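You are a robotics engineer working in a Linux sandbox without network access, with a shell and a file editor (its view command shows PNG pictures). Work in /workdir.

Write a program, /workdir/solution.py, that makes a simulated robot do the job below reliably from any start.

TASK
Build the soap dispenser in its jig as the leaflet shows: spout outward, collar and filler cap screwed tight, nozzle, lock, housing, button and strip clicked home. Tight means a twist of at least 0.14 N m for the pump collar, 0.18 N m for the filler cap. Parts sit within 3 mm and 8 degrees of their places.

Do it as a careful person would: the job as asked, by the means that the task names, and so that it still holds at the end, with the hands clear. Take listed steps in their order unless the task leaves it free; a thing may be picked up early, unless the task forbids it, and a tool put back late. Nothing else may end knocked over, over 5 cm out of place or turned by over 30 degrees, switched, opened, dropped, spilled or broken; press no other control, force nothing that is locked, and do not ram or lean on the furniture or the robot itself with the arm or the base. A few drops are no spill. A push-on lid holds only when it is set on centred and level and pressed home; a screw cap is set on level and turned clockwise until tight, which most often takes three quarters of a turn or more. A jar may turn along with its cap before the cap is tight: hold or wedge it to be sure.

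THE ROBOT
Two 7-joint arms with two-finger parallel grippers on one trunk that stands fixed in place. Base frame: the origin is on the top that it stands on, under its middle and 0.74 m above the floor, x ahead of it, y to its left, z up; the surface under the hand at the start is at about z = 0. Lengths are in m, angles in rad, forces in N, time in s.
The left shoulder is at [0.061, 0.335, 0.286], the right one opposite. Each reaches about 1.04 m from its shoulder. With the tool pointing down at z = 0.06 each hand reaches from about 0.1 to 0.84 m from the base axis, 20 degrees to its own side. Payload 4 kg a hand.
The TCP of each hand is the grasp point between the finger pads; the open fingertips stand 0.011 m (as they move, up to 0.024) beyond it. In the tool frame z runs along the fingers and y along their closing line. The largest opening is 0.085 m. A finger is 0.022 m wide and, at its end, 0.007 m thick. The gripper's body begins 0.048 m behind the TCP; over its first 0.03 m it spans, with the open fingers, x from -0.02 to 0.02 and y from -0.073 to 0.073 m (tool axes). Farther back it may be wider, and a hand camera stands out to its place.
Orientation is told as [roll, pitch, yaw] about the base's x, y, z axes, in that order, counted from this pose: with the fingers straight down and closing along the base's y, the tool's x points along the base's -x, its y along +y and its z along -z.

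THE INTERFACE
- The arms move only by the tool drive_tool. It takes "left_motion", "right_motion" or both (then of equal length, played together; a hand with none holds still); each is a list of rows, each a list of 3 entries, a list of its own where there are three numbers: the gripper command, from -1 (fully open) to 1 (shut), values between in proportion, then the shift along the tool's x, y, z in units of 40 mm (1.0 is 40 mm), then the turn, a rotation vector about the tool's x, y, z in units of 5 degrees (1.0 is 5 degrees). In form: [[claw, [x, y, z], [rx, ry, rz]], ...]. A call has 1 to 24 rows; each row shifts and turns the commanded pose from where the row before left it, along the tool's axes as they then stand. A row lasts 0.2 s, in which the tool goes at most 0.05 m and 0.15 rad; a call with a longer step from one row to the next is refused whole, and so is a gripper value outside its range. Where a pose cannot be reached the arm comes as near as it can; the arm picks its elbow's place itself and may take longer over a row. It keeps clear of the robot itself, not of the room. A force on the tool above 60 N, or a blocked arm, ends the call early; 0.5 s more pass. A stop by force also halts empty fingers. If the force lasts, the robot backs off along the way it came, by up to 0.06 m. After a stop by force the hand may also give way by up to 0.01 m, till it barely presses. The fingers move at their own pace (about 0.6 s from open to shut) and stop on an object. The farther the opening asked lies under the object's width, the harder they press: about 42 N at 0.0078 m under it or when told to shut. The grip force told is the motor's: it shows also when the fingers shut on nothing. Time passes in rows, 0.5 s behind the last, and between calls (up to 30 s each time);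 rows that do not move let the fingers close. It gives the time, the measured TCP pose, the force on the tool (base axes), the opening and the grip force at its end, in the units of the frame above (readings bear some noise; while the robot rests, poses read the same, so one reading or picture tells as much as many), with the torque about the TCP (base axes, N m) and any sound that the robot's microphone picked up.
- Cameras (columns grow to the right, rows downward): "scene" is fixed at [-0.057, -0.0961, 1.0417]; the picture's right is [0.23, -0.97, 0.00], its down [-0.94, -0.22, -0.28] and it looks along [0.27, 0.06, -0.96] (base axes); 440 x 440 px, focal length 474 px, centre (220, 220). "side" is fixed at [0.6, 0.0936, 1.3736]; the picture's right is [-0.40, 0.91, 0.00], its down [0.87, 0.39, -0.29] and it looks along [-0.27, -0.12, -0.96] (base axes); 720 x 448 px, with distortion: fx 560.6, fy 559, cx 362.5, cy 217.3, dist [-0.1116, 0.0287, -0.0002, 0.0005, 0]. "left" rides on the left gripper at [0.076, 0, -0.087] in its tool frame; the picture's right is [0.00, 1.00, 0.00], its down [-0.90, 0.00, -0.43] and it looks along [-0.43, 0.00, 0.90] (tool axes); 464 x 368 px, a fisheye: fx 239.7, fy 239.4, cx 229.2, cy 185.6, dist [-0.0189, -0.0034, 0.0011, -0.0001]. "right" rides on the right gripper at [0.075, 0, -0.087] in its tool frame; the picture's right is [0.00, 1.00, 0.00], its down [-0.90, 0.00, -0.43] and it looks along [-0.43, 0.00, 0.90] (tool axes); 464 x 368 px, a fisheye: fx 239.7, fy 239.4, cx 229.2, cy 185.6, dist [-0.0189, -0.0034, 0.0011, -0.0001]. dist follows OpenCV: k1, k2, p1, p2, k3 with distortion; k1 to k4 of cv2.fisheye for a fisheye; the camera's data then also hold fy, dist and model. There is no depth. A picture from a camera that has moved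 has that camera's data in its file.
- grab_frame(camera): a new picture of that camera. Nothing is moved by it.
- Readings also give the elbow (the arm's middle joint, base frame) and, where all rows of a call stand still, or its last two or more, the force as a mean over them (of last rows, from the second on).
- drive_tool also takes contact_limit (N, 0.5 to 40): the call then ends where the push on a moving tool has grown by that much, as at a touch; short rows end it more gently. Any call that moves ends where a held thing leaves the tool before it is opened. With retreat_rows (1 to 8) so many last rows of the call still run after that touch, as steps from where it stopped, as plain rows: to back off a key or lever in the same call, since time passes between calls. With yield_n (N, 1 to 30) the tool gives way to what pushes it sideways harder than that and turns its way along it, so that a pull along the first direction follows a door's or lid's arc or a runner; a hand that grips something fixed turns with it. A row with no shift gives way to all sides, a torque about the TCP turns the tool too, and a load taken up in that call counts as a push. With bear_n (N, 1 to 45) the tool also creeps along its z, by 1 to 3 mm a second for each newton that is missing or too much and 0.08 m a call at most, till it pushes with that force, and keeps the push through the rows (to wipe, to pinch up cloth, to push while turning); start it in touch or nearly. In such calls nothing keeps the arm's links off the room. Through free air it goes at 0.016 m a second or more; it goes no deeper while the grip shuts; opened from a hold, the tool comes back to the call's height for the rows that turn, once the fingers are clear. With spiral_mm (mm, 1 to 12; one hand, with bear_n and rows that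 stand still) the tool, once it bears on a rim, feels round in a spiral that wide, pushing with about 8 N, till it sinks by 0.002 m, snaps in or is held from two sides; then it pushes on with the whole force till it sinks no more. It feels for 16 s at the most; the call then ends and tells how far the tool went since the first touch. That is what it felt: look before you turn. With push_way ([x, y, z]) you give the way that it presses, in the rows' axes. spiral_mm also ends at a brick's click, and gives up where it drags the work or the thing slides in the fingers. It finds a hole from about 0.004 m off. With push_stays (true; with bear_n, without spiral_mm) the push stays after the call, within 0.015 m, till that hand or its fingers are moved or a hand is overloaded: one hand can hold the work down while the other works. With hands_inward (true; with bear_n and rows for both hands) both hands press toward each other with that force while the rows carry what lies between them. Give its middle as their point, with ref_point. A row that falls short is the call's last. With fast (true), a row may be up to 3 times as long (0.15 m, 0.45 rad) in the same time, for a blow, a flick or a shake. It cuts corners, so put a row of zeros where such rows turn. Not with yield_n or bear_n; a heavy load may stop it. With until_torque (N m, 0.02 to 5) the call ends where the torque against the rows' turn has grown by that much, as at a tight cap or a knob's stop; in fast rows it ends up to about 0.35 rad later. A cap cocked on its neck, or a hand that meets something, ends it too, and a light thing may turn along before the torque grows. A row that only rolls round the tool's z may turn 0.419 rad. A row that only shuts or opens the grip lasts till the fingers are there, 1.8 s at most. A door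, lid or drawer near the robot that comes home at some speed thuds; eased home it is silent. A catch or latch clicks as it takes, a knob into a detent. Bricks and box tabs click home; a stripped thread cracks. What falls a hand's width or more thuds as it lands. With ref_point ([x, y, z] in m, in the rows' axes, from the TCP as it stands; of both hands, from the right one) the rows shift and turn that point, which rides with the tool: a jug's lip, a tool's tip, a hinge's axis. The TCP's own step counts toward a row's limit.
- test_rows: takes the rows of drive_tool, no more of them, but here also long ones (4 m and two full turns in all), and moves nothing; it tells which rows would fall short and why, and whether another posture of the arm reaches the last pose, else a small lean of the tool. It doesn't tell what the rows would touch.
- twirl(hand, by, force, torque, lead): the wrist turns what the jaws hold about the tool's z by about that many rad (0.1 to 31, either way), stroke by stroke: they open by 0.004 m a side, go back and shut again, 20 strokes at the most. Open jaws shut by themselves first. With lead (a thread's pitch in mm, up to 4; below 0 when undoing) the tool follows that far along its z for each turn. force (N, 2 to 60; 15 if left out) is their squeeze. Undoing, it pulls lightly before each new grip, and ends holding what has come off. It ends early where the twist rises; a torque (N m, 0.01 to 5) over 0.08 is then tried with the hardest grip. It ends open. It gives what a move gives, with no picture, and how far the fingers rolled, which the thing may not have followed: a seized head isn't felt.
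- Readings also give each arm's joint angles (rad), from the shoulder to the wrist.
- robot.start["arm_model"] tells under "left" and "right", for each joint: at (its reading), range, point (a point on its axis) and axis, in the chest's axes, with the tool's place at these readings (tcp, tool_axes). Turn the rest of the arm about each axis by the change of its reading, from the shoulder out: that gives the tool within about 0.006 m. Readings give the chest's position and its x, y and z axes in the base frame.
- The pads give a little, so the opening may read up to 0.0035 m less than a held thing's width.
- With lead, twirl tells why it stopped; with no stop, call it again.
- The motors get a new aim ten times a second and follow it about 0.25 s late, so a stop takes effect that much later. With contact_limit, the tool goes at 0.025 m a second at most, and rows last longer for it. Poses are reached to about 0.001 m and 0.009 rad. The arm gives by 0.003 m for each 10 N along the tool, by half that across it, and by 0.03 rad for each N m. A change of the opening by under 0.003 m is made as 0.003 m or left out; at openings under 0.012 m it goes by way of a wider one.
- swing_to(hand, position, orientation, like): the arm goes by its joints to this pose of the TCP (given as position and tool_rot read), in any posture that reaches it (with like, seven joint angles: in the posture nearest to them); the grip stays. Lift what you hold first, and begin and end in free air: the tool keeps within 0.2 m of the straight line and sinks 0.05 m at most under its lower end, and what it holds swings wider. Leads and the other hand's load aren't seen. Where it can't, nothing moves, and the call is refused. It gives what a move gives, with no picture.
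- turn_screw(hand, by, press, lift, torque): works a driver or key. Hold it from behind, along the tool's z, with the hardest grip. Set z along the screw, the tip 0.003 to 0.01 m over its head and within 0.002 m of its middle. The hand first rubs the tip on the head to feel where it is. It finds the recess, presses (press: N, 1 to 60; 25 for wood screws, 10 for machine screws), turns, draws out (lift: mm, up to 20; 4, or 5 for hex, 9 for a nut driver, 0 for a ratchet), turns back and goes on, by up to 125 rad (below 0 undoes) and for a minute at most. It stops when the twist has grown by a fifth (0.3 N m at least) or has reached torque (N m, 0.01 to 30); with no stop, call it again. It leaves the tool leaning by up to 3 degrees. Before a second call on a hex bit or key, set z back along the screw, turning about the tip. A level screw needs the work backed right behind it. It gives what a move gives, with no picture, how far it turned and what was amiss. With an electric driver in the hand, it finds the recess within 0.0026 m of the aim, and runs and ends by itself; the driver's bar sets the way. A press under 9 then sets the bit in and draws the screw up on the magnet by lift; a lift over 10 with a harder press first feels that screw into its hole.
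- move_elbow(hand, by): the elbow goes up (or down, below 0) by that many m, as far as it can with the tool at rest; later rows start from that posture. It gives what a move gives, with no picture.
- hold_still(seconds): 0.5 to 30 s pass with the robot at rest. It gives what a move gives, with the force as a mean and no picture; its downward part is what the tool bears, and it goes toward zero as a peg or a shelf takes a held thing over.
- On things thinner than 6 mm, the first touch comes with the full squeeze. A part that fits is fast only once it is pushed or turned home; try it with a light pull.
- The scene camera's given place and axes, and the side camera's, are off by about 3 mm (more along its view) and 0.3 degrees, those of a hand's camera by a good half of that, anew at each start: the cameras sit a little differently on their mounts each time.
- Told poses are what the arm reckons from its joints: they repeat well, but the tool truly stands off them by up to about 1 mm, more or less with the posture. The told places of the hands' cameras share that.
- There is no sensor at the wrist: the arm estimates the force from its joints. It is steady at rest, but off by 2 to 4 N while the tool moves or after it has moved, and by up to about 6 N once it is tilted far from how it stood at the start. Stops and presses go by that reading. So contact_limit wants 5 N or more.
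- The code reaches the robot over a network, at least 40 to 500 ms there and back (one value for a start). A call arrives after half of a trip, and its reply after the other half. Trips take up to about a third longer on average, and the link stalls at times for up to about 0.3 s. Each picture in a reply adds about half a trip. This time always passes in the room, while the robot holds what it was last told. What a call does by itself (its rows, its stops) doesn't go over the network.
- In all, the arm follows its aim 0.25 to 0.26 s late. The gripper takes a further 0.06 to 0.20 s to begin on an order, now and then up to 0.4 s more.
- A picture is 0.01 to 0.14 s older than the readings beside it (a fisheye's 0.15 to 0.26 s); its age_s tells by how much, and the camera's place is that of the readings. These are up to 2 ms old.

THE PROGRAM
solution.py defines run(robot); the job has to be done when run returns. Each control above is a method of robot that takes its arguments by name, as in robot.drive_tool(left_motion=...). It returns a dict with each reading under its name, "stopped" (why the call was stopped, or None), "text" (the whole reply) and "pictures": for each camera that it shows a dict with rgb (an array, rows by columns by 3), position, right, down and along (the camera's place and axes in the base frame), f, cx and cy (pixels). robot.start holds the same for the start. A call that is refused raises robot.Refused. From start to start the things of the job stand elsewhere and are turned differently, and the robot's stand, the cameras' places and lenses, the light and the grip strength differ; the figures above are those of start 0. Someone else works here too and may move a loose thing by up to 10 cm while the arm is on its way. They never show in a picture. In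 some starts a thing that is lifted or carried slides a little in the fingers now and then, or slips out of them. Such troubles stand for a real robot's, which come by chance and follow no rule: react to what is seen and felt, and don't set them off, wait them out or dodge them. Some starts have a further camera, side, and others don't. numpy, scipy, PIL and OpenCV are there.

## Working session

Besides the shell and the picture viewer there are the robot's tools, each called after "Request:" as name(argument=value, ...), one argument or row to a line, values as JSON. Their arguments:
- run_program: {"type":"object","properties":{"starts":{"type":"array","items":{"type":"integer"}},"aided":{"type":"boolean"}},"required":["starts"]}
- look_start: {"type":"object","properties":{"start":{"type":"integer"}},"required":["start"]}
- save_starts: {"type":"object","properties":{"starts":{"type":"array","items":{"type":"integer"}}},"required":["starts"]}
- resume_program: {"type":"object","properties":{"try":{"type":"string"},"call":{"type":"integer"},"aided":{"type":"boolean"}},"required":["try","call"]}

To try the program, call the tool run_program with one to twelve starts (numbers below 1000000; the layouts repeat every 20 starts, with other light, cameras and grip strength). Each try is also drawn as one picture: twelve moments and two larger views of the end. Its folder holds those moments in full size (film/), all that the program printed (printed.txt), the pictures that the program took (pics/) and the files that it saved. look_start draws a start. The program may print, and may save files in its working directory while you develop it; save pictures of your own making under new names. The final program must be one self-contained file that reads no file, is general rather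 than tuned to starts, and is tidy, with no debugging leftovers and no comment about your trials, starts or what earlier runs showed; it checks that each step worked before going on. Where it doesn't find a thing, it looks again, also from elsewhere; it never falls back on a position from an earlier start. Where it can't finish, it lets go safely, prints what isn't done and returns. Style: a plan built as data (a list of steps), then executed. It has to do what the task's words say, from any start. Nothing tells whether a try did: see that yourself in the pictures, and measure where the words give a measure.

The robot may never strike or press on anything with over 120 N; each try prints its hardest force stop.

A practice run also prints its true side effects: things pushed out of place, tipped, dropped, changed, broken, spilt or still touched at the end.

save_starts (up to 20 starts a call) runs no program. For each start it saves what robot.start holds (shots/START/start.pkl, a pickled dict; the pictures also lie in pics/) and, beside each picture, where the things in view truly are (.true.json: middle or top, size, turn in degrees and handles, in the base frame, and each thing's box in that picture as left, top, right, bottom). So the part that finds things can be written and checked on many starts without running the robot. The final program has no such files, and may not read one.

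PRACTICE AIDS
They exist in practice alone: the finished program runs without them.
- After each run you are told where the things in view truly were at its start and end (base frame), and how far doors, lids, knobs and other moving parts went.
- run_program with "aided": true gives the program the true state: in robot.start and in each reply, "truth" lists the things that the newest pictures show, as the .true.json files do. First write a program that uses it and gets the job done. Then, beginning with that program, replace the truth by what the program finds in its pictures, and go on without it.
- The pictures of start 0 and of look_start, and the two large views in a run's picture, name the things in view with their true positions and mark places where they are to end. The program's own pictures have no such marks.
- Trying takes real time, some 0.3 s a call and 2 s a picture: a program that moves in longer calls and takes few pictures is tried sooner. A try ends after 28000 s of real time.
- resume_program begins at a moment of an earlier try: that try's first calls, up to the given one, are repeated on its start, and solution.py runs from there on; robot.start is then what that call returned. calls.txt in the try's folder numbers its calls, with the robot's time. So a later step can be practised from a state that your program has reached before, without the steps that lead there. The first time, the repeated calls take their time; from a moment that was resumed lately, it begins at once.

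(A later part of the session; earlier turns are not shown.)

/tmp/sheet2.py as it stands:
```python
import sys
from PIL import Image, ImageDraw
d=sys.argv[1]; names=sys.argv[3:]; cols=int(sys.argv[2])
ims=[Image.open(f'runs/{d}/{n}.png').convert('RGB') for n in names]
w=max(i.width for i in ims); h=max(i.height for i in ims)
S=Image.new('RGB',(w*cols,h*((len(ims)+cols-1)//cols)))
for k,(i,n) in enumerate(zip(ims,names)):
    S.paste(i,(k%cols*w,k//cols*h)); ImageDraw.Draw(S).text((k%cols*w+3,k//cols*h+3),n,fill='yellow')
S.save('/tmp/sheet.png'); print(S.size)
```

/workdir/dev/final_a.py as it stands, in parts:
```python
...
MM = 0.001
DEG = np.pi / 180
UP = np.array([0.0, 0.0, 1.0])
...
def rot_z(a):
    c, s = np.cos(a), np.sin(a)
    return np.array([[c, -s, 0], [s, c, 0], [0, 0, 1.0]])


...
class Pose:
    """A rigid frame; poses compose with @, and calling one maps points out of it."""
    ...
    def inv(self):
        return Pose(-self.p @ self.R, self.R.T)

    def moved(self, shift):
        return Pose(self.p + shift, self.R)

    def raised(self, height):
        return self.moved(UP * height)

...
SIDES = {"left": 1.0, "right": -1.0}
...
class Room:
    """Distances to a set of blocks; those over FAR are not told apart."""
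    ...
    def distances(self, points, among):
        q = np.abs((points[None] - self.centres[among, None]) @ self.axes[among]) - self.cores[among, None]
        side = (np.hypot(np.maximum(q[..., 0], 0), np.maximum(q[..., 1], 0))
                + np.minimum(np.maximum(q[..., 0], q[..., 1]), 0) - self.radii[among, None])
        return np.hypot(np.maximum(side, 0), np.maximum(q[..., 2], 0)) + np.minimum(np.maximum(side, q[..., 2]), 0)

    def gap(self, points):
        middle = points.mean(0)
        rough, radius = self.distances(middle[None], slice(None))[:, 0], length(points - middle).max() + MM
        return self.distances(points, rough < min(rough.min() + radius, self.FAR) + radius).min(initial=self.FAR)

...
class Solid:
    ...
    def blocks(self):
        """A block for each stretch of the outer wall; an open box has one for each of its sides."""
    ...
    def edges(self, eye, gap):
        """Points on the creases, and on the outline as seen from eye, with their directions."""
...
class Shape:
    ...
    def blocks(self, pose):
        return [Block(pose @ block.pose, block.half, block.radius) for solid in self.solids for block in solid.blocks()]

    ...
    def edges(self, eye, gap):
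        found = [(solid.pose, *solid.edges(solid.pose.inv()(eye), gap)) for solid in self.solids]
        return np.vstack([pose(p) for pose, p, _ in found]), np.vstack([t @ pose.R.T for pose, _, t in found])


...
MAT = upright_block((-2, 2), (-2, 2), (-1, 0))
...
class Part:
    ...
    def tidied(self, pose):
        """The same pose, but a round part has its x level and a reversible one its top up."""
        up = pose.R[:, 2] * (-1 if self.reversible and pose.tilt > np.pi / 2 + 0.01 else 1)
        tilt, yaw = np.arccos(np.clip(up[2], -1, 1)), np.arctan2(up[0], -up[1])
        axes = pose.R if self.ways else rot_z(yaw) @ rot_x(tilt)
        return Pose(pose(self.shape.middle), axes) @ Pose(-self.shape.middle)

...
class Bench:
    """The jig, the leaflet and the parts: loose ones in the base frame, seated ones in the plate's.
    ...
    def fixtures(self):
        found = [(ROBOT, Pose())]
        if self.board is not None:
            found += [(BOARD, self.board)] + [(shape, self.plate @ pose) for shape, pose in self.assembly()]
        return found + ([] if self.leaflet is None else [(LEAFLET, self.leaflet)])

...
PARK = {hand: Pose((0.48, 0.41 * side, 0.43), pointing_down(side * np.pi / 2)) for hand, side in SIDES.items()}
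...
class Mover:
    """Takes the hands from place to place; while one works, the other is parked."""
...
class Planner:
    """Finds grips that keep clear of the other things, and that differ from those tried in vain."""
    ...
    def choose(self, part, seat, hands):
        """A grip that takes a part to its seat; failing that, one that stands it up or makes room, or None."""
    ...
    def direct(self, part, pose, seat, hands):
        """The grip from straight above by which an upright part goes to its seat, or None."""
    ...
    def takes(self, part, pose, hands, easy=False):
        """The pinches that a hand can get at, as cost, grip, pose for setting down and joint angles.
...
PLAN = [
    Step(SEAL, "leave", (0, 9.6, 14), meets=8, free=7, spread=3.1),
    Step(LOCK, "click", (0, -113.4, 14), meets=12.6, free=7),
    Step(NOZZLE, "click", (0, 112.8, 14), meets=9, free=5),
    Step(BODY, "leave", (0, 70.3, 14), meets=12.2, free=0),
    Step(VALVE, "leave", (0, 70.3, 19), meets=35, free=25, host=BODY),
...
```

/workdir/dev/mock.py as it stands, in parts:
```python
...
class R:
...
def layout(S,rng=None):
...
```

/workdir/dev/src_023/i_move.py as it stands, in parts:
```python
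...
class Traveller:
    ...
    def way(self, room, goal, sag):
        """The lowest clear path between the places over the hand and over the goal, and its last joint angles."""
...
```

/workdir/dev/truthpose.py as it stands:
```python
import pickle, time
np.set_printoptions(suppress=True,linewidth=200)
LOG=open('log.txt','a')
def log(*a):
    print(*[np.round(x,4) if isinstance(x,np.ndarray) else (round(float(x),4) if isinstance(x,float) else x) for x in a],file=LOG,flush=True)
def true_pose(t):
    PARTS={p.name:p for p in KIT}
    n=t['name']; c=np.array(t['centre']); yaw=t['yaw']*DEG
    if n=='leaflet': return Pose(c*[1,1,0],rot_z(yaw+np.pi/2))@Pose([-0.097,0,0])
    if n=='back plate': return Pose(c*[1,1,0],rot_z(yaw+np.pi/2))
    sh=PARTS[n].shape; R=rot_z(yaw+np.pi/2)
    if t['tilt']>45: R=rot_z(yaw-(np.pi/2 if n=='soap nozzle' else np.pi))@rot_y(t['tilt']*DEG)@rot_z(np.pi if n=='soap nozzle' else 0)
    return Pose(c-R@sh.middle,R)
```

View /tmp/sheet.png

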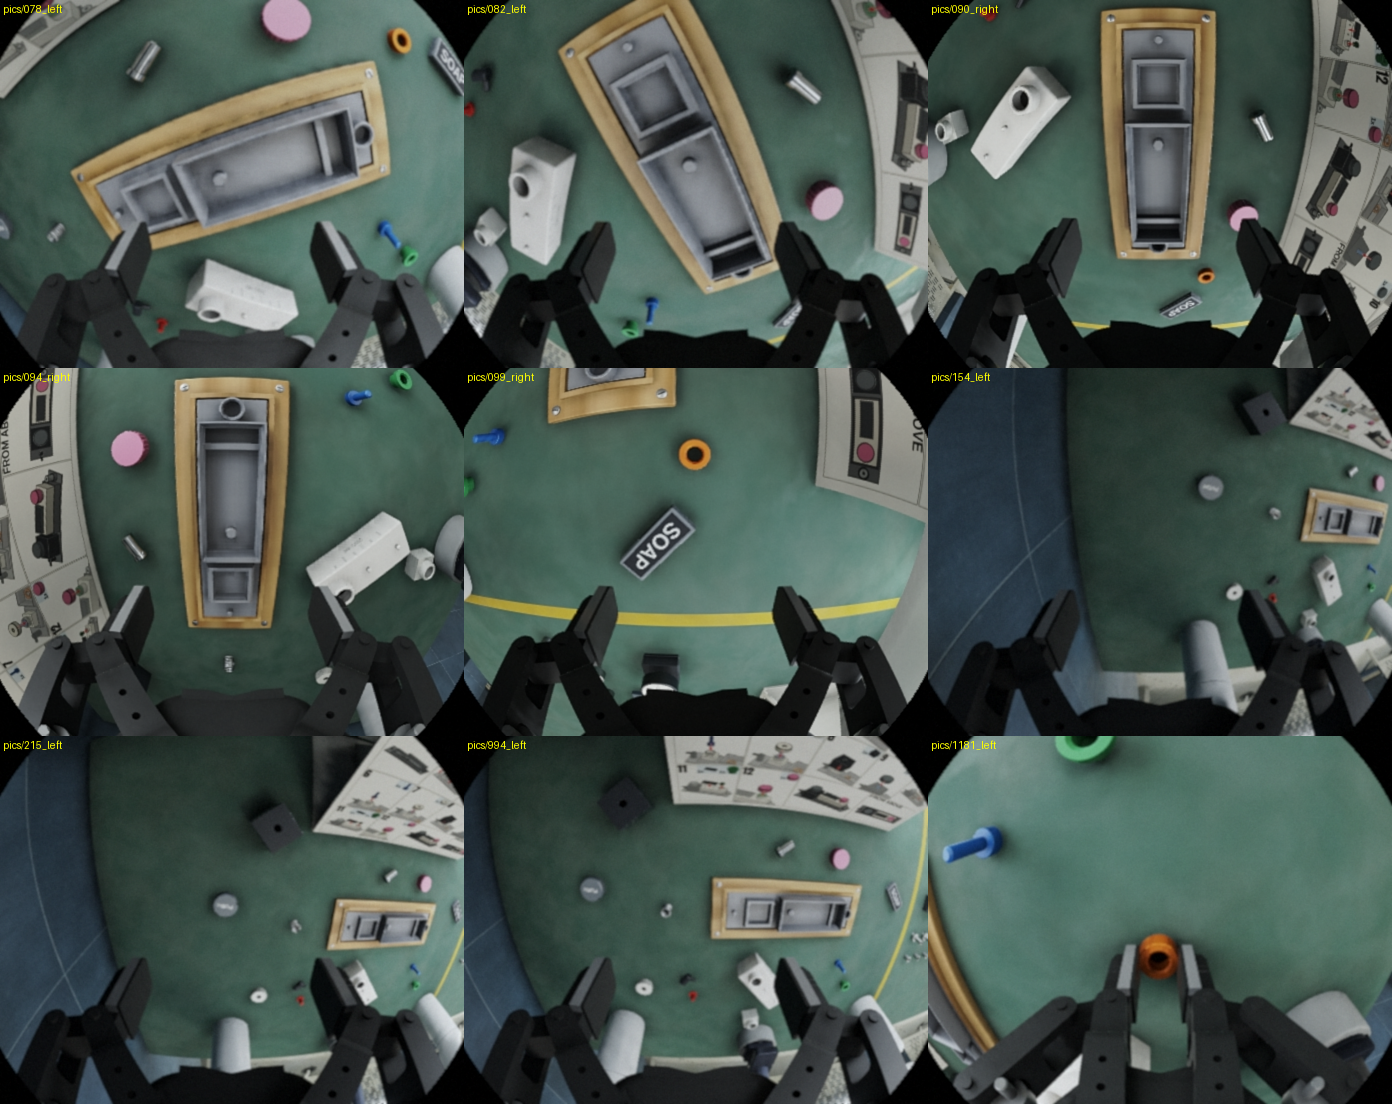

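```bash
cd /workdir && python3 /tmp/sheet2.py 031_start402 3 pics/112_right pics/117_right pics/121_right pics/127_right pics/133_right pics/138_right pics/1118_right pics/1123_right pics/1129_right; sed -n 75,100p runs/031_start402/calls.txt | tr '\n' ';'
```

```text
(1392, 1104)
75 179.4 s swing_to;76 180.2 s drive_tool;77 181.4 s hold_still;78 181.5 s grab_frame;79 183.1 s drive_tool;80 183.3 s test_rows;81 184.5 s drive_tool;82 187.5 s drive_tool;83 189.1 s drive_tool;84 190.2 s hold_still;85 191.4 s hold_still;86 194.0 s drive_tool;87 194.7 s test_rows;88 196.2 s drive_tool;89 197.3 s hold_still;90 197.4 s grab_frame;91 198.4 s drive_tool;92 203.1 s swing_to;93 204.2 s hold_still;94 204.3 s grab_frame;95 211.1 s swing_to;96 212.1 s drive_tool;97 213.2 s hold_still;98 213.4 s grab_frame;99 214.6 s drive_tool;100 221.4 s swing_to;
```

View /tmp/sheet.png

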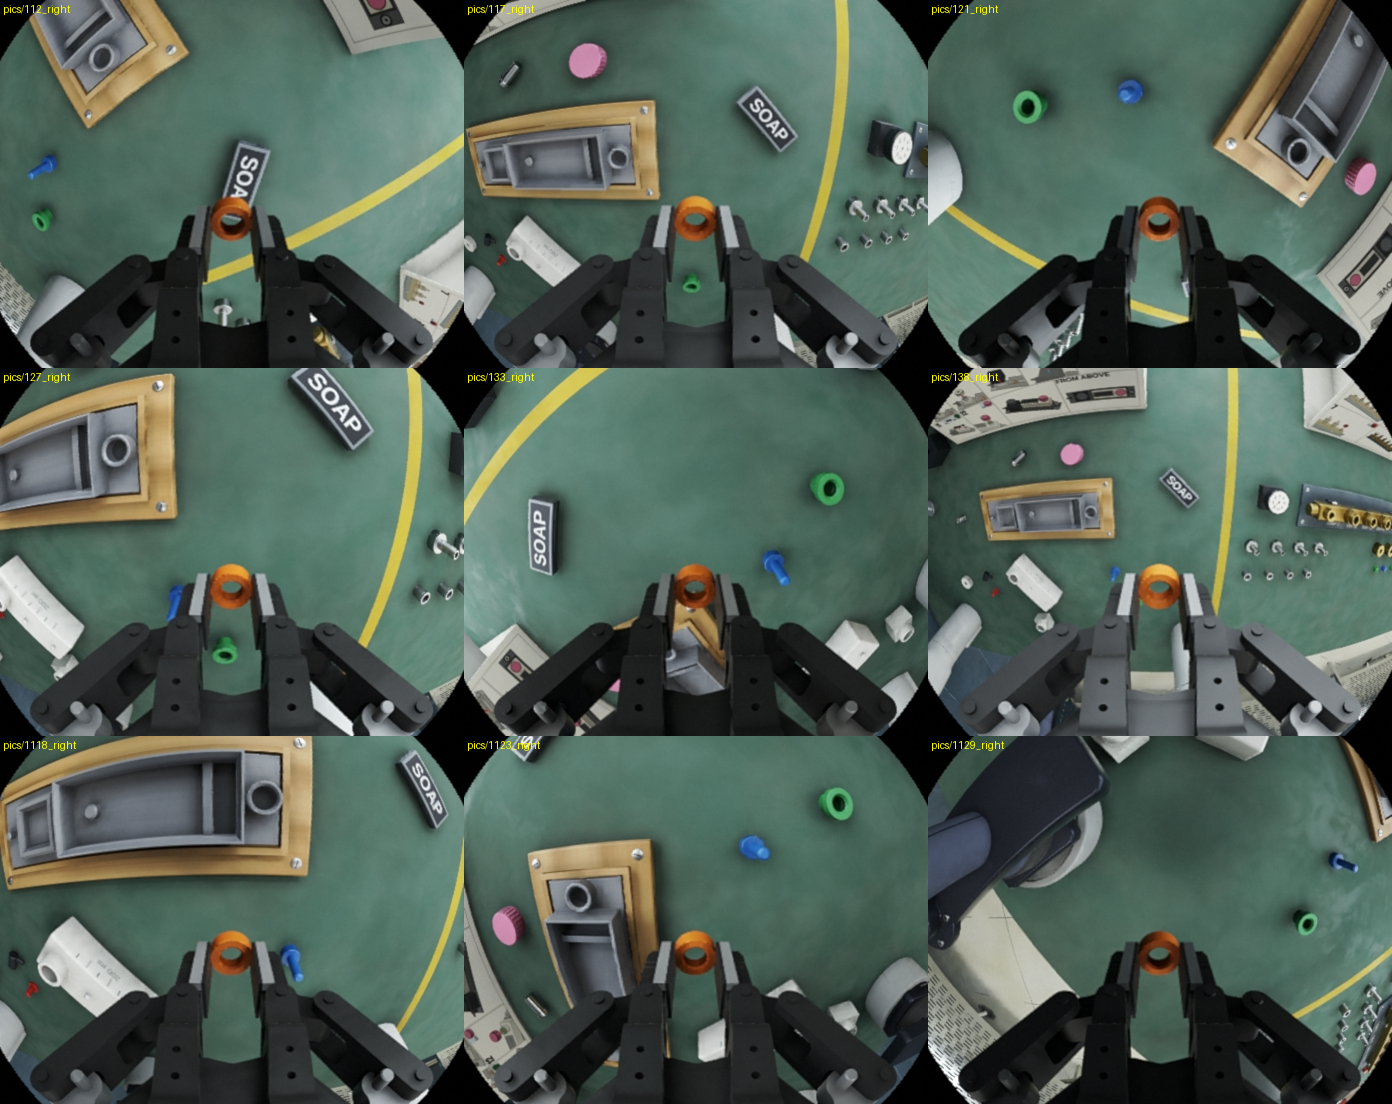

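```bash
cd /workdir && for s in 403 405 406 409; do echo == $s; sed -n 72,100p runs/031_start$s/calls.txt | awk '{printf "%s:%s:%s ",$1,$2,substr($4,1,5)}'; echo; done; grep -l "tank seal: it slipped" runs/02[6-9]*/printed.txt runs/03*/printed.txt; grep -h -B6 -A2 "left the tool" runs/02[89]*/log.txt | grep -B6 -A2 -i "seal" | cut -c1-220 | head -70
```

```text
== 403
72:195.6:swing 73:197.1:hold_ 74:197.6:grab_ 75:201.3:test_ 76:204.1:drive 77:205.6:hold_ 78:206.1:grab_ 79:209.9:drive 80:217.6:swing 81:220.6:drive 82:224.2:drive 83:225.6:drive 84:227.0:drive 85:227.5:test_ 86:228.7:drive 87:231.1:drive 88:232.5:drive 89:234.1:drive 90:235.7:drive 91:237.1:drive 92:238.7:drive 93:240.3:drive 94:241.7:drive 95:243.3:drive 96:244.9:drive 97:246.7:drive 98:248.2:hold_ 99:249.7:hold_ 100:252.9:drive 
== 405
72:179.4:hold_ 73:179.7:grab_ 74:188.9:swing 75:190.2:hold_ 76:190.4:grab_ 77:194.0:drive 78:194.2:test_ 79:196.0:drive 80:199.3:drive 81:200.4:drive 82:201.7:drive 83:202.0:test_ 84:202.9:drive 85:206.0:drive 86:207.1:drive 87:208.4:drive 88:209.5:drive 89:210.8:drive 90:212.2:drive 91:213.5:drive 92:214.6:drive 93:215.7:drive 94:217.0:drive 95:218.9:drive 96:220.1:hold_ 97:223.0:drive 98:223.9:test_ 99:225.7:drive 100:226.6:drive 
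== 406
72:184.8:swing 73:186.1:hold_ 74:186.3:grab_ 75:193.8:swing 76:195.0:hold_ 77:195.2:grab_ 78:198.8:drive 79:204.4:swing 80:206.3:drive 81:209.6:drive 82:211.0:drive 83:212.3:drive 84:212.5:test_ 85:213.4:drive 86:216.1:drive 87:217.2:drive 88:218.5:drive 89:219.6:drive 90:220.9:drive 91:222.2:drive 92:223.6:drive 93:224.9:drive 94:226.0:drive 95:227.3:drive 96:228.6:drive 97:229.7:drive 98:230.6:drive 99:231.7:drive 100:234.1:drive 
== 409
72:156.9:hold_ 73:157.0:grab_ 74:168.9:swing 75:169.7:drive 76:170.7:hold_ 77:170.8:grab_ 78:172.7:drive 79:172.8:test_ 80:174.5:drive 81:178.2:drive 82:179.2:drive 83:180.4:drive 84:182.2:drive 85:183.2:hold_ 86:184.8:drive 87:185.9:hold_ 88:186.8:test_ 89:188.9:drive 90:190.0:hold_ 91:190.1:grab_ 92:192.5:drive 93:195.3:swing 94:196.1:drive 95:197.1:hold_ 96:197.2:grab_ 97:198.5:drive 98:198.6:test_ 99:199.6:drive 100:202.5:drive 
runs/026_start10/printed.txt
runs/028_start204/printed.txt
runs/028_start206/printed.txt
runs/028_start210/printed.txt
runs/029_start217/printed.txt
runs/030_start303/printed.txt
runs/031_start402/printed.txt
runs/031_start403/printed.txt
runs/031_start405/printed.txt
runs/031_start406/printed.txt
85/20/190    held [-0.101  0.002  0.152] sup 0.5446 
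87/20/192 travel left rows 1 8 1 z 0.1 0.1 [0.325 0.129 0.065] 90.0412 0.0 [ 1.21  0.52 -0.09  2.22  0.11  0.4  -0.61] [ 0.65  0.4   0.    2.17 -0.    0.57  0.92]
92/21/198    beside 0.5549 [-0.143 -0.331  0.055] 
92/21/198    plate [0.112 0.142 0.262] -0.0663 sup 0.7949 968
93/21/198 travel left rows 1 4 1 z 0.085 0.085 [0.416 0.089 0.058] 89.9337 0.0 [ 0.43  0.51 -0.29  2.2   0.31  0.47  0.61] [ 0.59  0.58  0.    1.88 -0.    0.69  0.98]
96/21/202    > drive_tool stopped in row 2 (left hand): the held thing left the tool; the commanded pose is now the measured one
96/21/202 TROUBLE tank seal it slipped in the fingers
100/21/207 travel left swing 1 12 1 z 0.13 0.16 [0.346 0.089 0.16 ] 180.0 0.0 [ 0.34  0.54 -0.36  1.81  0.24  0.84  0.75] [ 0.7   0.34  0.    1.97  0.    0.83 -0.7 ]
--
104/20/223 inspect tank seal [1.21] 
104/20/223 pick tank seal right  [ 0.37 -0.1   0.03] -90.0 0.0 0.0384 0.0224
106/20/225 travel right rows 1 2 1 z 0.11 0.0881 [ 0.37  -0.1    0.088] -90.0 0.0 [ 0.31  0.41 -0.21  2.1   0.15  0.64  0.97] [0.64 0.51 0.   2.02 0.   0.62 0.93]
109/20/230    width 0.0221 0.0224 2.8 [ 0.04 -0.2   1.63]
111/21/232    held [-0.52 -0.44  1.72] sup 0.4941 
113/21/232 travel right rows 1 3 1 z 0.07 0.07 [ 0.358 -0.05   0.065] -90.1432 0.0 [ 0.53  0.6  -0.15  2.05  0.17  0.51  0.77] [0.75 0.58 0.   1.96 0.   0.6  0.81]
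116/21/236    > drive_tool stopped in row 1 (right hand): the held thing left the tool; the commanded pose is now the measured one
116/21/236 TROUBLE tank seal it slipped in the fingers
120/21/241 travel right swing 1 12 1 z 0.13 0.16 [ 0.287 -0.051  0.16 ] 180.0 0.0 [ 0.61  0.47 -0.19  1.9   0.12  0.79  0.7 ] [ 0.89  0.32  0.    2.01  0.    0.81 -0.89]
--
--
997/113/1710    held [-0.366 -0.033  0.205] sup 0.6774 
998/113/1711 travel left swing 1 12 1 z 0.1 0.1 [0.202 0.059 0.065] 89.8329 0.0 [ 1.37  0.72 -0.05  1.74  0.05  0.68  1.6 ] [ 1.09  0.35  0.    2.25 -0.    0.53  0.49]
1000/113/1714    > swing_to stopped (left hand): the held thing left the tool; the commanded pose is now the measured one
1000/113/1714 TROUBLE front strip it slipped in the fingers
1004/113/1719 travel left swing 1 18 1 z 0.13 0.43 [0.48 0.41 0.43] 90.0 0.0 [ 1.28  0.51 -0.04  1.82  0.03  0.82  1.31] [-0.19  0.28  0.    1.13  0.    1.73  1.76]
--
85/19/195 TROUBLE tank seal the fingers did not close on it as expected
89/19/199 travel right rows 1 4 1 z 0.13 0.11 [ 0.31  -0.241  0.11 ] -120.0 0.0 [ 0.45  0.31 -0.03  2.17  0.02  0.66  1.07] [0.34 0.26 0.   2.36 0.   0.52 0.71]
93/20/203 travel right rows 1 4 1 z 0.11 0.11 [ 0.31  -0.187  0.11 ] -90.0 0.0 [ 0.41  0.26  0.1   2.36 -0.06  0.52  0.78] [0.52 0.3  0.   2.29 0.   0.55 1.05]
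96/21/207 inspect tank seal [1.26] 
96/21/207 pick tank seal right  [ 0.31  -0.117  0.03 ] -90.0 0.0 0.0384 0.0224
98/21/208 travel right rows 1 2 1 z 0.11 0.0881 [ 0.31  -0.117  0.088] -90.0 0.0 [ 0.51  0.3  -0.01  2.29  0.01  0.55  1.04] [ 0.71  0.42  0.    2.2  -0.    0.52  0.86]
101/21/215    > drive_tool stopped in row 1 (right hand): the held thing left the tool; the commanded pose is now the measured one
101/21/215 TROUBLE tank seal it slipped in the fingers
104/21/220 travel right swing 1 4 1 z 0.13 0.13 [ 0.345 -0.178  0.11 ] -60.0 0.0 [ 0.66  0.32 -0.05  2.14  0.02  0.68  0.84] [0.49 0.31 0.   2.17 0.   0.67 1.6 ]
--
--
662/87/1307 travel left rows 1 7 1 z 0.085 0.095 [0.532 0.091 0.095] 89.8267 0.0 [ 0.15  0.67  0.    1.73 -0.01  0.74  0.76] [ 0.47  0.73  0.    1.5  -0.    0.91  1.11]
664/87/1310    > drive_tool stopped in row 6 (left hand): the held thing left the tool; the commanded pose is now the measured one
664/87/1310 TROUBLE pump housing it slipped in the fingers
668/87/1314 travel left swing 1 12 1 z 0.13 0.16 [0.465 0.121 0.16 ] 180.0 0.0 [ 0.32  0.68 -0.15  1.5   0.12  0.98  0.95] [ 0.48  0.5   0.    1.7   0.    0.94 -0.48]
--
107/24/231 travel left swing 1 12 1 z 0.13 0.13 [0.305 0.058 0.092] -90.0 0.0 [ 0.83  0.46  0.    2.08 -0.01  0.59 -0.82] [ 0.84  0.39  0.    2.04  0.    0.72 -2.41]
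112/25/240 examine tank seal 3 [0.305 0.058 0.005] [1.42 0.7  0.68] 
112/25/240 pick tank seal left  [0.304 0.059 0.03 ] 70.1295 0.0 0.0384 0.0224
113/25/243 travel left swing 1 27 1 z 0.13 0.13 [0.304 0.059 0.088] 70.1295 0.0 [ 0.86  0.46  0.04  2.08 -0.03  0.6  -2.37] [0.84 0.38 0.   2.04 0.   0.72 1.08]
118/25/260    width 0.0201 0.0224 19.5 [0.013 0.099 0.932]
120/26/262    held [-0.073 -0.086  0.441] sup 0.6239 
121/26/263    > drive_tool stopped in row 1 (left hand): the held thing left the tool; the commanded pose is now the measured one
121/26/263 TROUBLE tank seal it slipped in the fingers
124/26/267 travel left rows 1 3 1 z 0.13 0.07 [0.31  0.02  0.047] 60.0 0.0 [ 0.82  0.38 -0.02  2.04  0.01  0.72  1.07] [ 0.89  0.56  0.    1.99 -0.    0.58  1.2 ]
--
```

```bash
cd /workdir && python3 /tmp/sheet2.py 031_start402 3 pics/1321_left pics/1331_left pics/1346_left pics/1646_left pics/1651_left pics/1656_left; cat dev/case.py; sed -n 1,40p dev/base.py
```

```text
(1392, 736)
exec(open('/workdir/dev/shots.py').read())
import time,sys
class FakeArm:
    def __init__(s,h): s.aim=PARK[h]
class FakeRig: arms={h:FakeArm(h) for h in SIDES}
def cases(d):
    f='/workdir/runs/'+d+'/benches.pkl'
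    return pickle.load(open(f,'rb')) if os.path.exists(f) else []
def bench_of(c):
    B=Bench(); B.board=Pose(*c['board']); B.plate=Pose(*c['plate']); B.leaflet=c['leaflet'] and Pose(*c['leaflet'])
    B.loose={PARTS[n]:Pose(*P) for n,P in c['loose'].items()}
    B.seated={st.part:st.seat for st in PLAN if st.part.name in c['seated']}
    return B
def spotters_of(r,c,B):
    V=[r.view(k) for k in c['views']]; nj=len(V)-3
    sp=[Spotter(v,B,r.view(c['record'][i]) if i<nj else None) for i,v in enumerate(V)]
    for s in sp: s.strike_parts(B.loose.items())
    return sp
def truth_of(sp,name):
    return next((s.view.truth[name] for s in sp[::-1] if name in s.view.truth),None)
def seat_of(B,part): return B.plate@next(st.seat for st in PLAN if st.part is part)
def describe(g):
    return g and '%s %s %s lean %.0f w %.1f'%(g.load.part.name,g.hand,'direct' if g.landing is None else 'land tilt %.0f'%((g.landing@g.load.pose).tilt/DEG),180-g.tool.tilt/DEG,g.load.width/MM)
def locate(sp,B,part,place): return Locator(sp,B,part).fits(place)
def tidied(part,P): return part.tidied(P)
import numpy as np, cv2, time, json
from scipy.spatial.transform import Rotation as Rot
R0 = np.diag([-1.0, 1.0, -1.0])
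def rpy_to_R(rpy): return Rot.from_euler('xyz', rpy).as_matrix() @ R0
def R_to_rpy(R): return Rot.from_matrix(R @ R0).as_euler('xyz')
def Rd(roll=0, pitch=0, yaw=0): return rpy_to_R(np.radians([roll, pitch, yaw]))
class Bot:
    def __init__(s, robot):
        s.r = robot; s.last = robot.start; s.claw = {'left': -1, 'right': -1}
        s.cmd = {h: s.pose(h) for h in s.claw}; s.T={}; s.see(robot.start)
    def see(s,r):
        for t in r.get('truth',[]): s.T[t['name']]=t
    def pose(s, h): return np.array(s.last[h + '_position']), rpy_to_R(s.last[h + '_tool_rot'])
    def rows(s, h, p1, R1, step=0.04, astep=0.13):
        p, R = s.cmd[h]; p1 = np.array(p1, float)
        rv = Rot.from_matrix(R.T @ R1).as_rotvec()
        n = max(1, int(np.ceil(max(np.linalg.norm(p1 - p) / step, np.linalg.norm(rv) / astep))))
        out = []; d = (p1 - p) / n
        for i in range(n):
            Ri = R @ Rot.from_rotvec(rv * i / n).as_matrix()
            out.append([s.claw[h], list(Ri.T @ d / 0.04), list(np.degrees(rv / n) / 5)])
        return out
    def move(s, h, p1, R1, step=0.04, **kw):
        rows = s.rows(h, p1, R1, step)
        s.cmd[h] = (np.array(p1,float), R1)
        for i in range(0, len(rows), 24):
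            s.last = s.r.drive_tool(**{h + '_motion': rows[i:i + 24]}, **kw)
            if s.last['stopped']: print('stopped', s.last['stopped']); s.cmd[h]=s.pose(h); break
        return s.last
    def err(s,h):
        p,R=s.pose(h); return np.round((p-s.cmd[h][0])*1000,1), np.round(Rot.from_matrix(R@s.cmd[h][1].T).as_rotvec()*1000)
    def grip(s, h, w):
        s.claw[h] = float(np.clip(1 - 2 * w / 0.085, -1, 1))
        s.last = s.r.drive_tool(**{h + '_motion': [[s.claw[h], [0, 0, 0], [0, 0, 0]]]})
        return s.last
    def snap(s, c):
        s.g = s.r.grab_frame(camera=c); s.see(s.g); return s.g['pictures'][c]
    def swing(s,h,p,R,sw=0.0):
        q=ik(h,np.array(p,float),R,sw); t=s.last['t']
        s.last=s.r.swing_to(hand=h,position=list(map(float,p)),orientation=list(map(float,R_to_rpy(R))),like=list(map(float,q)))
```

View /tmp/sheet.png

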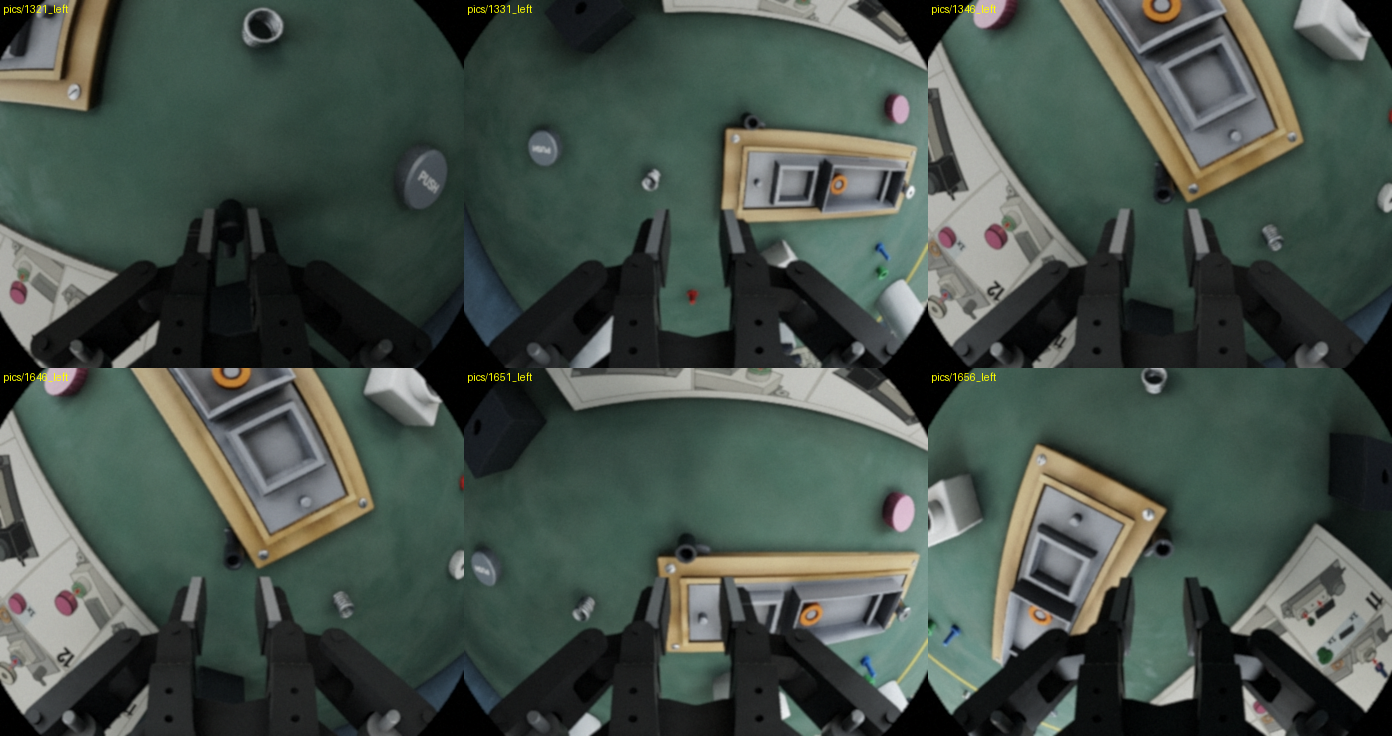

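```bash
cd /workdir && cat dev/shots.py | head -40; cat dev/stats.py | head -30; cat dev/mock.py | head -90; cat dev/inject.py
```

```text
exec(open('/workdir/dev/vis.py').read())
import pickle,re
PARTS={p.name:p for p in KIT}
def log(*a): pass
def error(*a): return ''
class Run:
    def __init__(s,d):
        s.d=d if d.startswith('/') else '/workdir/runs/'+d; s.S=pickle.load(open(s.d+'/shots.pkl','rb')); s.files=sorted(glob.glob(s.d+'/pics/*.png'),key=lambda f:int(os.path.basename(f).split('_')[0])); s.files=[f for f in s.files if not os.path.basename(f).startswith('000_')]
        s.lines=[(int(l.split('/')[1]),l.split(' ',1)[1].strip()) for l in open(s.d+'/log.txt')]
    def view(s,k):
        n,h,p,R,w,mp,mR,load,truth=s.S[k-1]; v=View(loadpic(s.files[k-1]),Pose(p,R),w,Pose(mp,mR)); v.hand=h; v.name='%s#%d'%(s.d.split('start')[1],k)
        v.load=load and Load(PARTS[load[0]],Pose(load[1],load[2]),w); v.truth={t['name']:t for t in truth or []}; return v
    def find(s,word): return [(k,t) for k,t in s.lines if t.startswith(word)]
    def jig(s):
        t=s.find('calib')[-1][1]; return Pose(np.array([float(x) for x in re.findall(r'\[([^\]]*)\]',t)[3].split()])*MM)
def crop(v,point,r,size=200,pix=()):
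    return cv2.resize(draw(v,pix,size/2/r,(v.project(point),r)),(size,size))
def show(tiles,n): save('/workdir/pics/t.png',grid(tiles,n))
"""One line for each pick of the given runs."""
import re,sys,glob
num=r'-?\d+\.?\d*(?:e-?\d+)?'
def vec(s): return [float(x) for x in re.findall(num,s)]
for d in sys.argv[1:]:
    print('==',d); cur=None; out=[]
    for l in open(d+'/log.txt'):
        l=l.rstrip(); t=l.split(' ',1)[1].strip(); br=re.findall(r'\[([^\]]*)\]',t)
        sup=re.search(r'sup (\S+) (\d+)',t); S=sup and '%.2f'%float(sup.group(1))
        if t.startswith('inspect'): out.append('\n'+t.split()[2][:6]+' m%.2f'%vec(br[0])[0]+(' e%.1f,%.1f'%tuple(vec(br[1])[:2]) if len(br)>1 else '')); again=False
        elif t.startswith('pick'): out.append(t.split()[3][0]+('M' if 'moving' in t else ''))
        elif t.startswith('held'): out.append('held %.1f,%.1f,%.1f '%tuple(vec(br[0])[:3])+S)
        elif t.startswith('hover'): out.append('hov %.1f,%.1f,%.1f,%.0f '%tuple(vec(br[0]))+S+(' E%.1f,%.1f,%.1f'%tuple(vec(br[2]))+' t'+re.search(r'tilt (\d+)',t).group(1) if len(br)>2 else ''))
        elif t.startswith('again'): out.append('ag %.1f,%.1f'%tuple(vec(br[0])[:2]))
        elif t.startswith('in place'): out.append('in %.1f,%.1f '%tuple(vec(br[0])[:2])+S+'/'+sup.group(2))
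        elif re.match(r'-?\d+:',t):
            e=t.replace('CLICK','').split()[-1]; out.append('|'+re.sub(r'\[.*\]','',e).split(':')[1]+('C' if 'CLICK' in t else ''))
        elif t.startswith('twirl'): out.append('tw%s z%.1f'%(t.split()[1][:4],vec(br[0])[2]))
        elif t.startswith('TROUBLE'): out.append('!!'+t[8:70])
        elif t.startswith('>') and 'snap' not in t and 'twirl' not in t: out.append('<'+t[2:70]+'>')
    print(' '.join(out))
"""Kinematic mock: runs planner and mover on true layouts without pictures."""
import pickle,os,sys,time,glob
D=os.environ.get('MK','/tmp/mk'); os.makedirs(D,exist_ok=True); os.chdir(D); open('log.txt','w')
sys.path.insert(0,'/workdir/dev'); from truth import load
for f in sorted(glob.glob('/workdir/src/*.py'))+['/workdir/dev/hooks.py']: exec(compile(open(f).read(),f,'exec'))
_s=open('/workdir/dev/truthpose.py').read(); exec(_s[_s.index('def true_pose'):])
JIGS=eval(open('/workdir/dev/jigs.txt').read()) if os.path.exists('/workdir/dev/jigs.txt') else {}
class R:
    class Refused(Exception): pass
    def __init__(s,S):
        s.start=pickle.load(open(f'/workdir/shots/{S}/start.pkl','rb')); s.r=dict(s.start); s.r['text']=''; s.r['stopped']=None
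    def swing_to(s,hand,position,orientation,like):
        s.r[hand+'_position']=position; s.r[hand+'_tool_rot']=orientation; s.r[hand+'_joint angles']=like; s.r['t']+=4; return s.r
    def test_rows(s,**k):
        assert all(0<len(v)<=24 for v in k.values()),[len(v) for v in k.values()]; return {'text':'every row is in reach'}
    def drive_tool(s,**k):
        for h in SIDES:
            for c,d,t in k.get(h+'_motion',[]):
                assert np.linalg.norm(d)<=1.25 and np.linalg.norm(t)*np.pi/36<=0.15,(d,t)
                M=Rotation.from_euler('xyz',s.r[h+'_tool_rot']).as_matrix()@DOWN_FRAME
                s.r[h+'_position']=np.array(s.r[h+'_position'])+M@d*0.04; M=M@rot_about(np.array(t)*np.pi/36); s.r[h+'_tool_rot']=Rotation.from_matrix(M@DOWN_FRAME).as_euler('xyz')
                q=inverse(h,Pose(s.r[h+'_position'],M)); s.r['t']+=0.2
                if 1: s.r[h+'_joint angles']=q
                w=(1-c)/2*0.085; s.r[h+'_width']=max(w,W[0]); s.r[h+'_gripper_force']=20.*(w<W[0])
        s.r['t']+=0.7
        return s.r
    def twirl(s,**k): return {**s.r,'stopped':'twist','fingers rolled':18}
    def hold_still(s,**k): return s.r
W=[0]; ATTEMPTS=1
def layout(S,rng=None):
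    T=load(S); names={p.name:p for p in KIT}
    J=true_pose(T['back plate']) if 'back plate' in T else Pose([*JIGS[S],0])
    L=true_pose(T['leaflet']) if 'leaflet' in T else Pose(J.p+[0.178,0,0])
    loose={names[n]:true_pose(t) for n,t in T.items() if n in names}
    for p,P in loose.items():
        if p is NOZZLE: P=Pose(P(p.shape.middle),P.R@rot_z(0))@Pose(-p.shape.middle)
        loose[p]=P.raised(-P(p.shape.points)[:,2].min())
    return J,L,loose
def bearings(self):
    self.survey(); b=self.bench; b.board,b.leaflet,b.loose=layout(S); b.plate=b.board
    for hand in reversed(SIDES):
        n=len(self.rolled(self.mover.take(hand),CLOSE_HEIGHT,(-10,75,160,245)))
        if n<4: print('rolls',hand,n)
    self.record=self.view_jig(); assert len(self.record)==2
def inspect(self,arm,part,yaw):
    self.overhead(arm,self.bench.loose[part](part.shape.middle),yaw,0.11); return True
Scout.get_bearings=bearings; Scout.inspect=inspect; Arm.look=lambda s:type('V',(),{'tool':s.pose,'opening':s.width})
in_hand=lambda v,l,a,b:(l,1); spun=lambda v,b,l:l
Scout.seat=lambda s,v,st,o:s.bench.plate@st.seat; Scout.in_place=lambda *a:True
Scout.search=lambda *a,**k:False
_press=Worker.press
def press(s,arm,home): arm.clicked=True
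Worker.press=press
_pick=Worker.pick
def pick(s,arm,grip):
    W[0]=grip.load.width; p=grip.load.part; room=s.mover.room(arm.hand,p)
    g=min(room.hand_gaps(grip.tool,grip.opening)[0],room.hand_gaps(grip.tool,W[0])[0])
    if grip.landing or g<0.006: OUT.append('%s:%s%s g%.0f'%(p.name.split()[1],arm.hand[0],' L%.0f/%.0f'%(np.arccos(-grip.tool.R[2,2])/DEG,np.arccos(-grip.landing.R[2,2])/DEG) if grip.landing else '',g/MM))
    _pick(s,arm,grip)
Worker.pick=pick
if __name__=='__main__':
  for S in map(int,sys.argv[1:]):
    try: layout(S)
    except KeyError: continue
    OUT=[]; t0=time.time(); r=R(S); NOW['n']=0; print('==',S,end=' '); run(r); print('   t %.0f calls %d cpu %.0f'%(r.r['t'],NOW['n'],time.time()-t0),'; '.join(OUT))

# dev only: drops a carried part now and then
INJ = {'rng': None, 'p': 0.33, 'count': {}}
_proceed = Mover.proceed
def proceed(self, arm, goal):
    if INJ['rng'] is None:
        s = self.rig.robot.start
        INJ['rng'] = np.random.default_rng(int(abs(s["left_position"][0] * 1e6 + s["right_position"][1] * 1e7)) + SEED)
    rng = INJ['rng']
    if arm.load and not getattr(arm.load, 'judged', 0):
        arm.load.judged = 1
        name = arm.load.part.name
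        if rng.random() < INJ['p'] and INJ['count'].get(name, 0) < 1:
            route = Traveller.of(arm).route(self.room(arm.hand), goal, swung=True)
            if route:
                path = route.up + route.across[:max(2, min(14, int(len(route.across) * rng.uniform(0.1, 0.9))))]
                if len(path) > 2 and arm.in_reach(path):
                    INJ['count'][name] = 1
                    arm.go(*path[:-2], step=0.049)
                    rows = arm.rows(path[-2:-1], 0.03); arm.aim = path[-2]
                    arm.claw = float(1 - 2 * (arm.load.width + 0.005) / FULL_OPENING)
                    arm.drive(rows + arm.rows(path[-1:], 0.03), path[-1])
                    arm.jaws(0.0)
                    t = next((t for t in self.rig.readings.get('truth', []) if t['name'] == name), None)
                    log('INJECT', name, arm.aim.p, t and (np.round((t['centre'] - self.bench.board.p) * 1000), t['tilt']))
                    raise Slipped("INJECTED")
    return _proceed(self, arm, goal)
Mover.proceed = proceed
SEED=77
```

View /workdir/runs/031_start400/film.png

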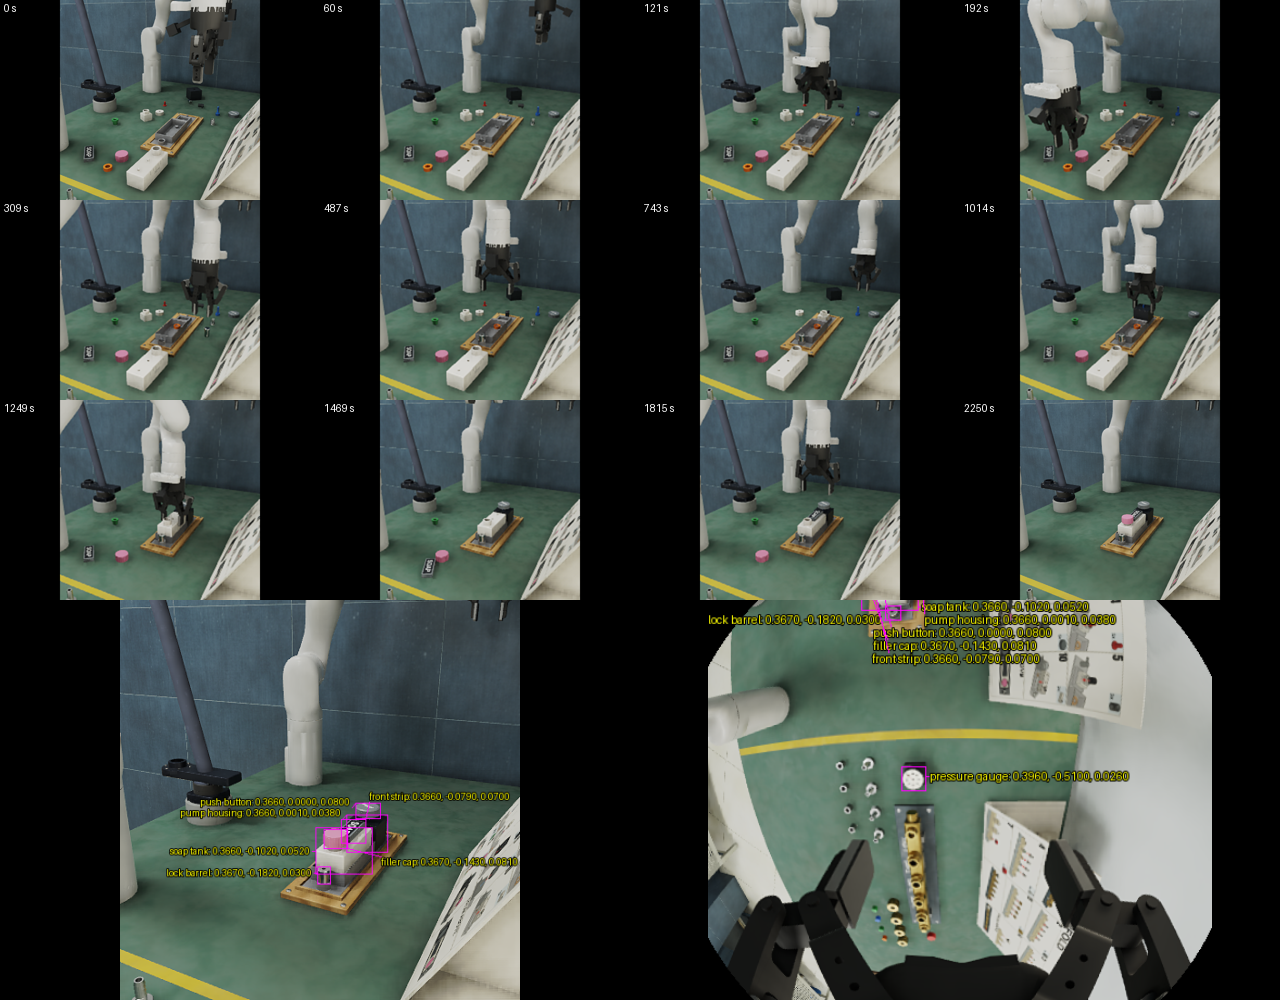

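```bash
cd /workdir && cat > dev/cover.py <<'E'
"""How often can the fingers get at a part that lies against the jig, or on it?"""
import sys,os
os.environ.setdefault('MK','/tmp/mk_%d'%os.getpid())
_m=open('/workdir/dev/mock.py').read(); exec(_m[:_m.index("if __name__")])
def log(*a): pass
class FakeArm:
    def __init__(s,h): s.aim=PARK[h]
class FakeRig: arms={h:FakeArm(h) for h in SIDES}
LAY=[S for S in range(20)]
CACHE={}
def bench_for(k,rng,others=False):
    while True:
        S=int(rng.integers(20))
        try:
            if S not in CACHE: CACHE[S]=layout(S)
            J,L,loose=CACHE[S]; break
        except KeyError: pass
    B=Bench(); B.board=B.plate=J; B.leaflet=L
    B.seated={st.part:st.seat for st in PLAN[:k]}
    B.loose={p:P for p,P in loose.items() if p not in B.seated and others}
    return B
def against(B,part,rest,rng):
    room=Room([b for s,P in B.fixtures()[1:] for b in s.blocks(P)]); skin=np.vstack([part.shape.edges(UP+MM,0.003)[0],part.shape.points])
    side=rng.choice([0,1,2,3],p=[.4,.4,.1,.1]); way=np.array([(1,0,0),(-1,0,0),(0,1,0),(0,-1,0)][side],float)
    t=rng.uniform(-1,1); edge=np.array([way[0]*0.056+abs(way[1])*t*0.056,way[1]*0.15+abs(way[0])*t*0.15,0])
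    yaw=rng.uniform(0,2*np.pi) if rng.random()<0.5 else rng.integers(4)*np.pi/2+rng.normal()*0.1
    P=B.board@Pose(edge+way*0.085,rot_z(yaw))@rest
    for _ in range(12): P=P.moved(-B.board.R@way*min(0.02,room.gap(P(skin))-0.0002))
    return P
def onto(B,part,rest,rng):
    room=Room([b for s,P in B.fixtures()[1:] for b in s.blocks(P)]+[MAT]); skin=np.vstack([part.shape.edges(UP+MM,0.003)[0],part.shape.points])
    for _ in range(300):
        yaw=rng.uniform(0,2*np.pi)
        P=B.board@Pose([rng.uniform(-.056,.056),rng.uniform(-.15,.15),0.1],rot_z(yaw))@rest
        for _ in range(12): P=P.raised(-(room.gap(P(skin))-0.0001))
        pts=P(skin); low=pts[pts[:,2]<pts[:,2].min()+0.0007]
        touch=low[room.distances(low,slice(None)).min(0)<0.001]
        if len(touch)>0.75*len(low) and len(low)>1: return P
if __name__=='__main__':
    mode,N=sys.argv[1],int(sys.argv[2]); full=os.environ.get('FULL')
    for k,st in enumerate(PLAN):
        part=st.part
        if sys.argv[3:] and not any(a in part.name for a in sys.argv[3:]): continue
        out=[]; t0=time.time()
        for j,rest in enumerate(part.sides):
            rng=np.random.default_rng(k*100+j); bad=[]; n=0
            for i in range(N):
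                B=bench_for(k,rng); P=(against if mode=='A' else onto)(B,part,rest,rng)
                if P is None: continue
                n+=1; B.loose[part]=P=part.tidied(P); pl=Planner(Mover(FakeRig,B))
                ok=pl.choose(part,B.plate@st.seat,SIDES) if full else pl.direct(part,P,B.plate@st.seat,SIDES) or any(pl.takes(part,P,SIDES))
                if not ok: bad.append(np.round(B.board.inv()(P(part.shape.middle))/MM).astype(int).tolist())
            out.append('%.0f°:%d/%d%s'%(rest.tilt/DEG,len(bad),n,bad[:3] if os.environ.get('V') and bad else ''))
        print(part.name,' '.join(out),'%.0fs'%(time.time()-t0),flush=True)
E
export OMP_NUM_THREADS=1 OPENBLAS_NUM_THREADS=1; (timeout 550 python3 dev/cover.py A 20 > /tmp/covA.txt 2>&1 &  timeout 550 python3 dev/cover.py B 15 > /tmp/covB.txt 2>&1; wait); cat /tmp/covA.txt; echo; cat /tmp/covB.txt
```

```text
tank seal 90°:4/20 0°:0/20 18s
lock barrel 86°:0/20 0°:0/20 180°:0/20 24s
soap nozzle 53°:1/20 168°:11/20 90°:9/20 90°:3/20 53°:0/20 0°:0/20 180°:5/20 17s
pump body 0°:0/20 90°:1/20 180°:0/20 12s
check valve 104°:3/20 180°:0/20 0°:1/20 26s
pump spring 90°:5/20 0°:0/20 14s
blue piston 99°:4/20 0°:1/20 180°:0/20 38s
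pump collar 90°:2/20 180°:1/20 0°:0/20 24s
pump housing 0°:1/20 90°:2/20 180°:4/20 31s
push button 90°:1/20 0°:1/20 180°:2/20 26s
soap tank 126°:3/20 126°:4/20 0°:0/20 90°:1/20 90°:0/20 90°:0/20 90°:1/20 172°:0/20 24s
front strip 0°:2/20 90°:0/20 90°:1/20 180°:0/20 25s
filler sieve 75°:5/20 0°:0/20 180°:0/20 25s
filler cap 90°:2/20 0°:1/20 180°:2/20 42s

tank seal 90°:1/15 0°:6/15 20s
lock barrel 86°:2/15 0°:0/15 180°:0/15 53s
soap nozzle 53°:3/15 168°:5/15 90°:9/15 90°:7/15 53°:4/15 0°:1/15 180°:5/15 25s
pump body 0°:0/8 90°:1/12 180°:0/15 40s
check valve 104°:4/15 180°:0/15 0°:0/15 30s
pump spring 90°:2/15 0°:0/15 12s
blue piston 99°:1/15 0°:0/15 180°:0/15 27s
pump collar 90°:0/15 180°:12/15 0°:11/14 89s
pump housing 0°:0/0 90°:0/0 180°:0/0 86s
push button 90°:0/15 0°:1/15 180°:0/15 25s
```

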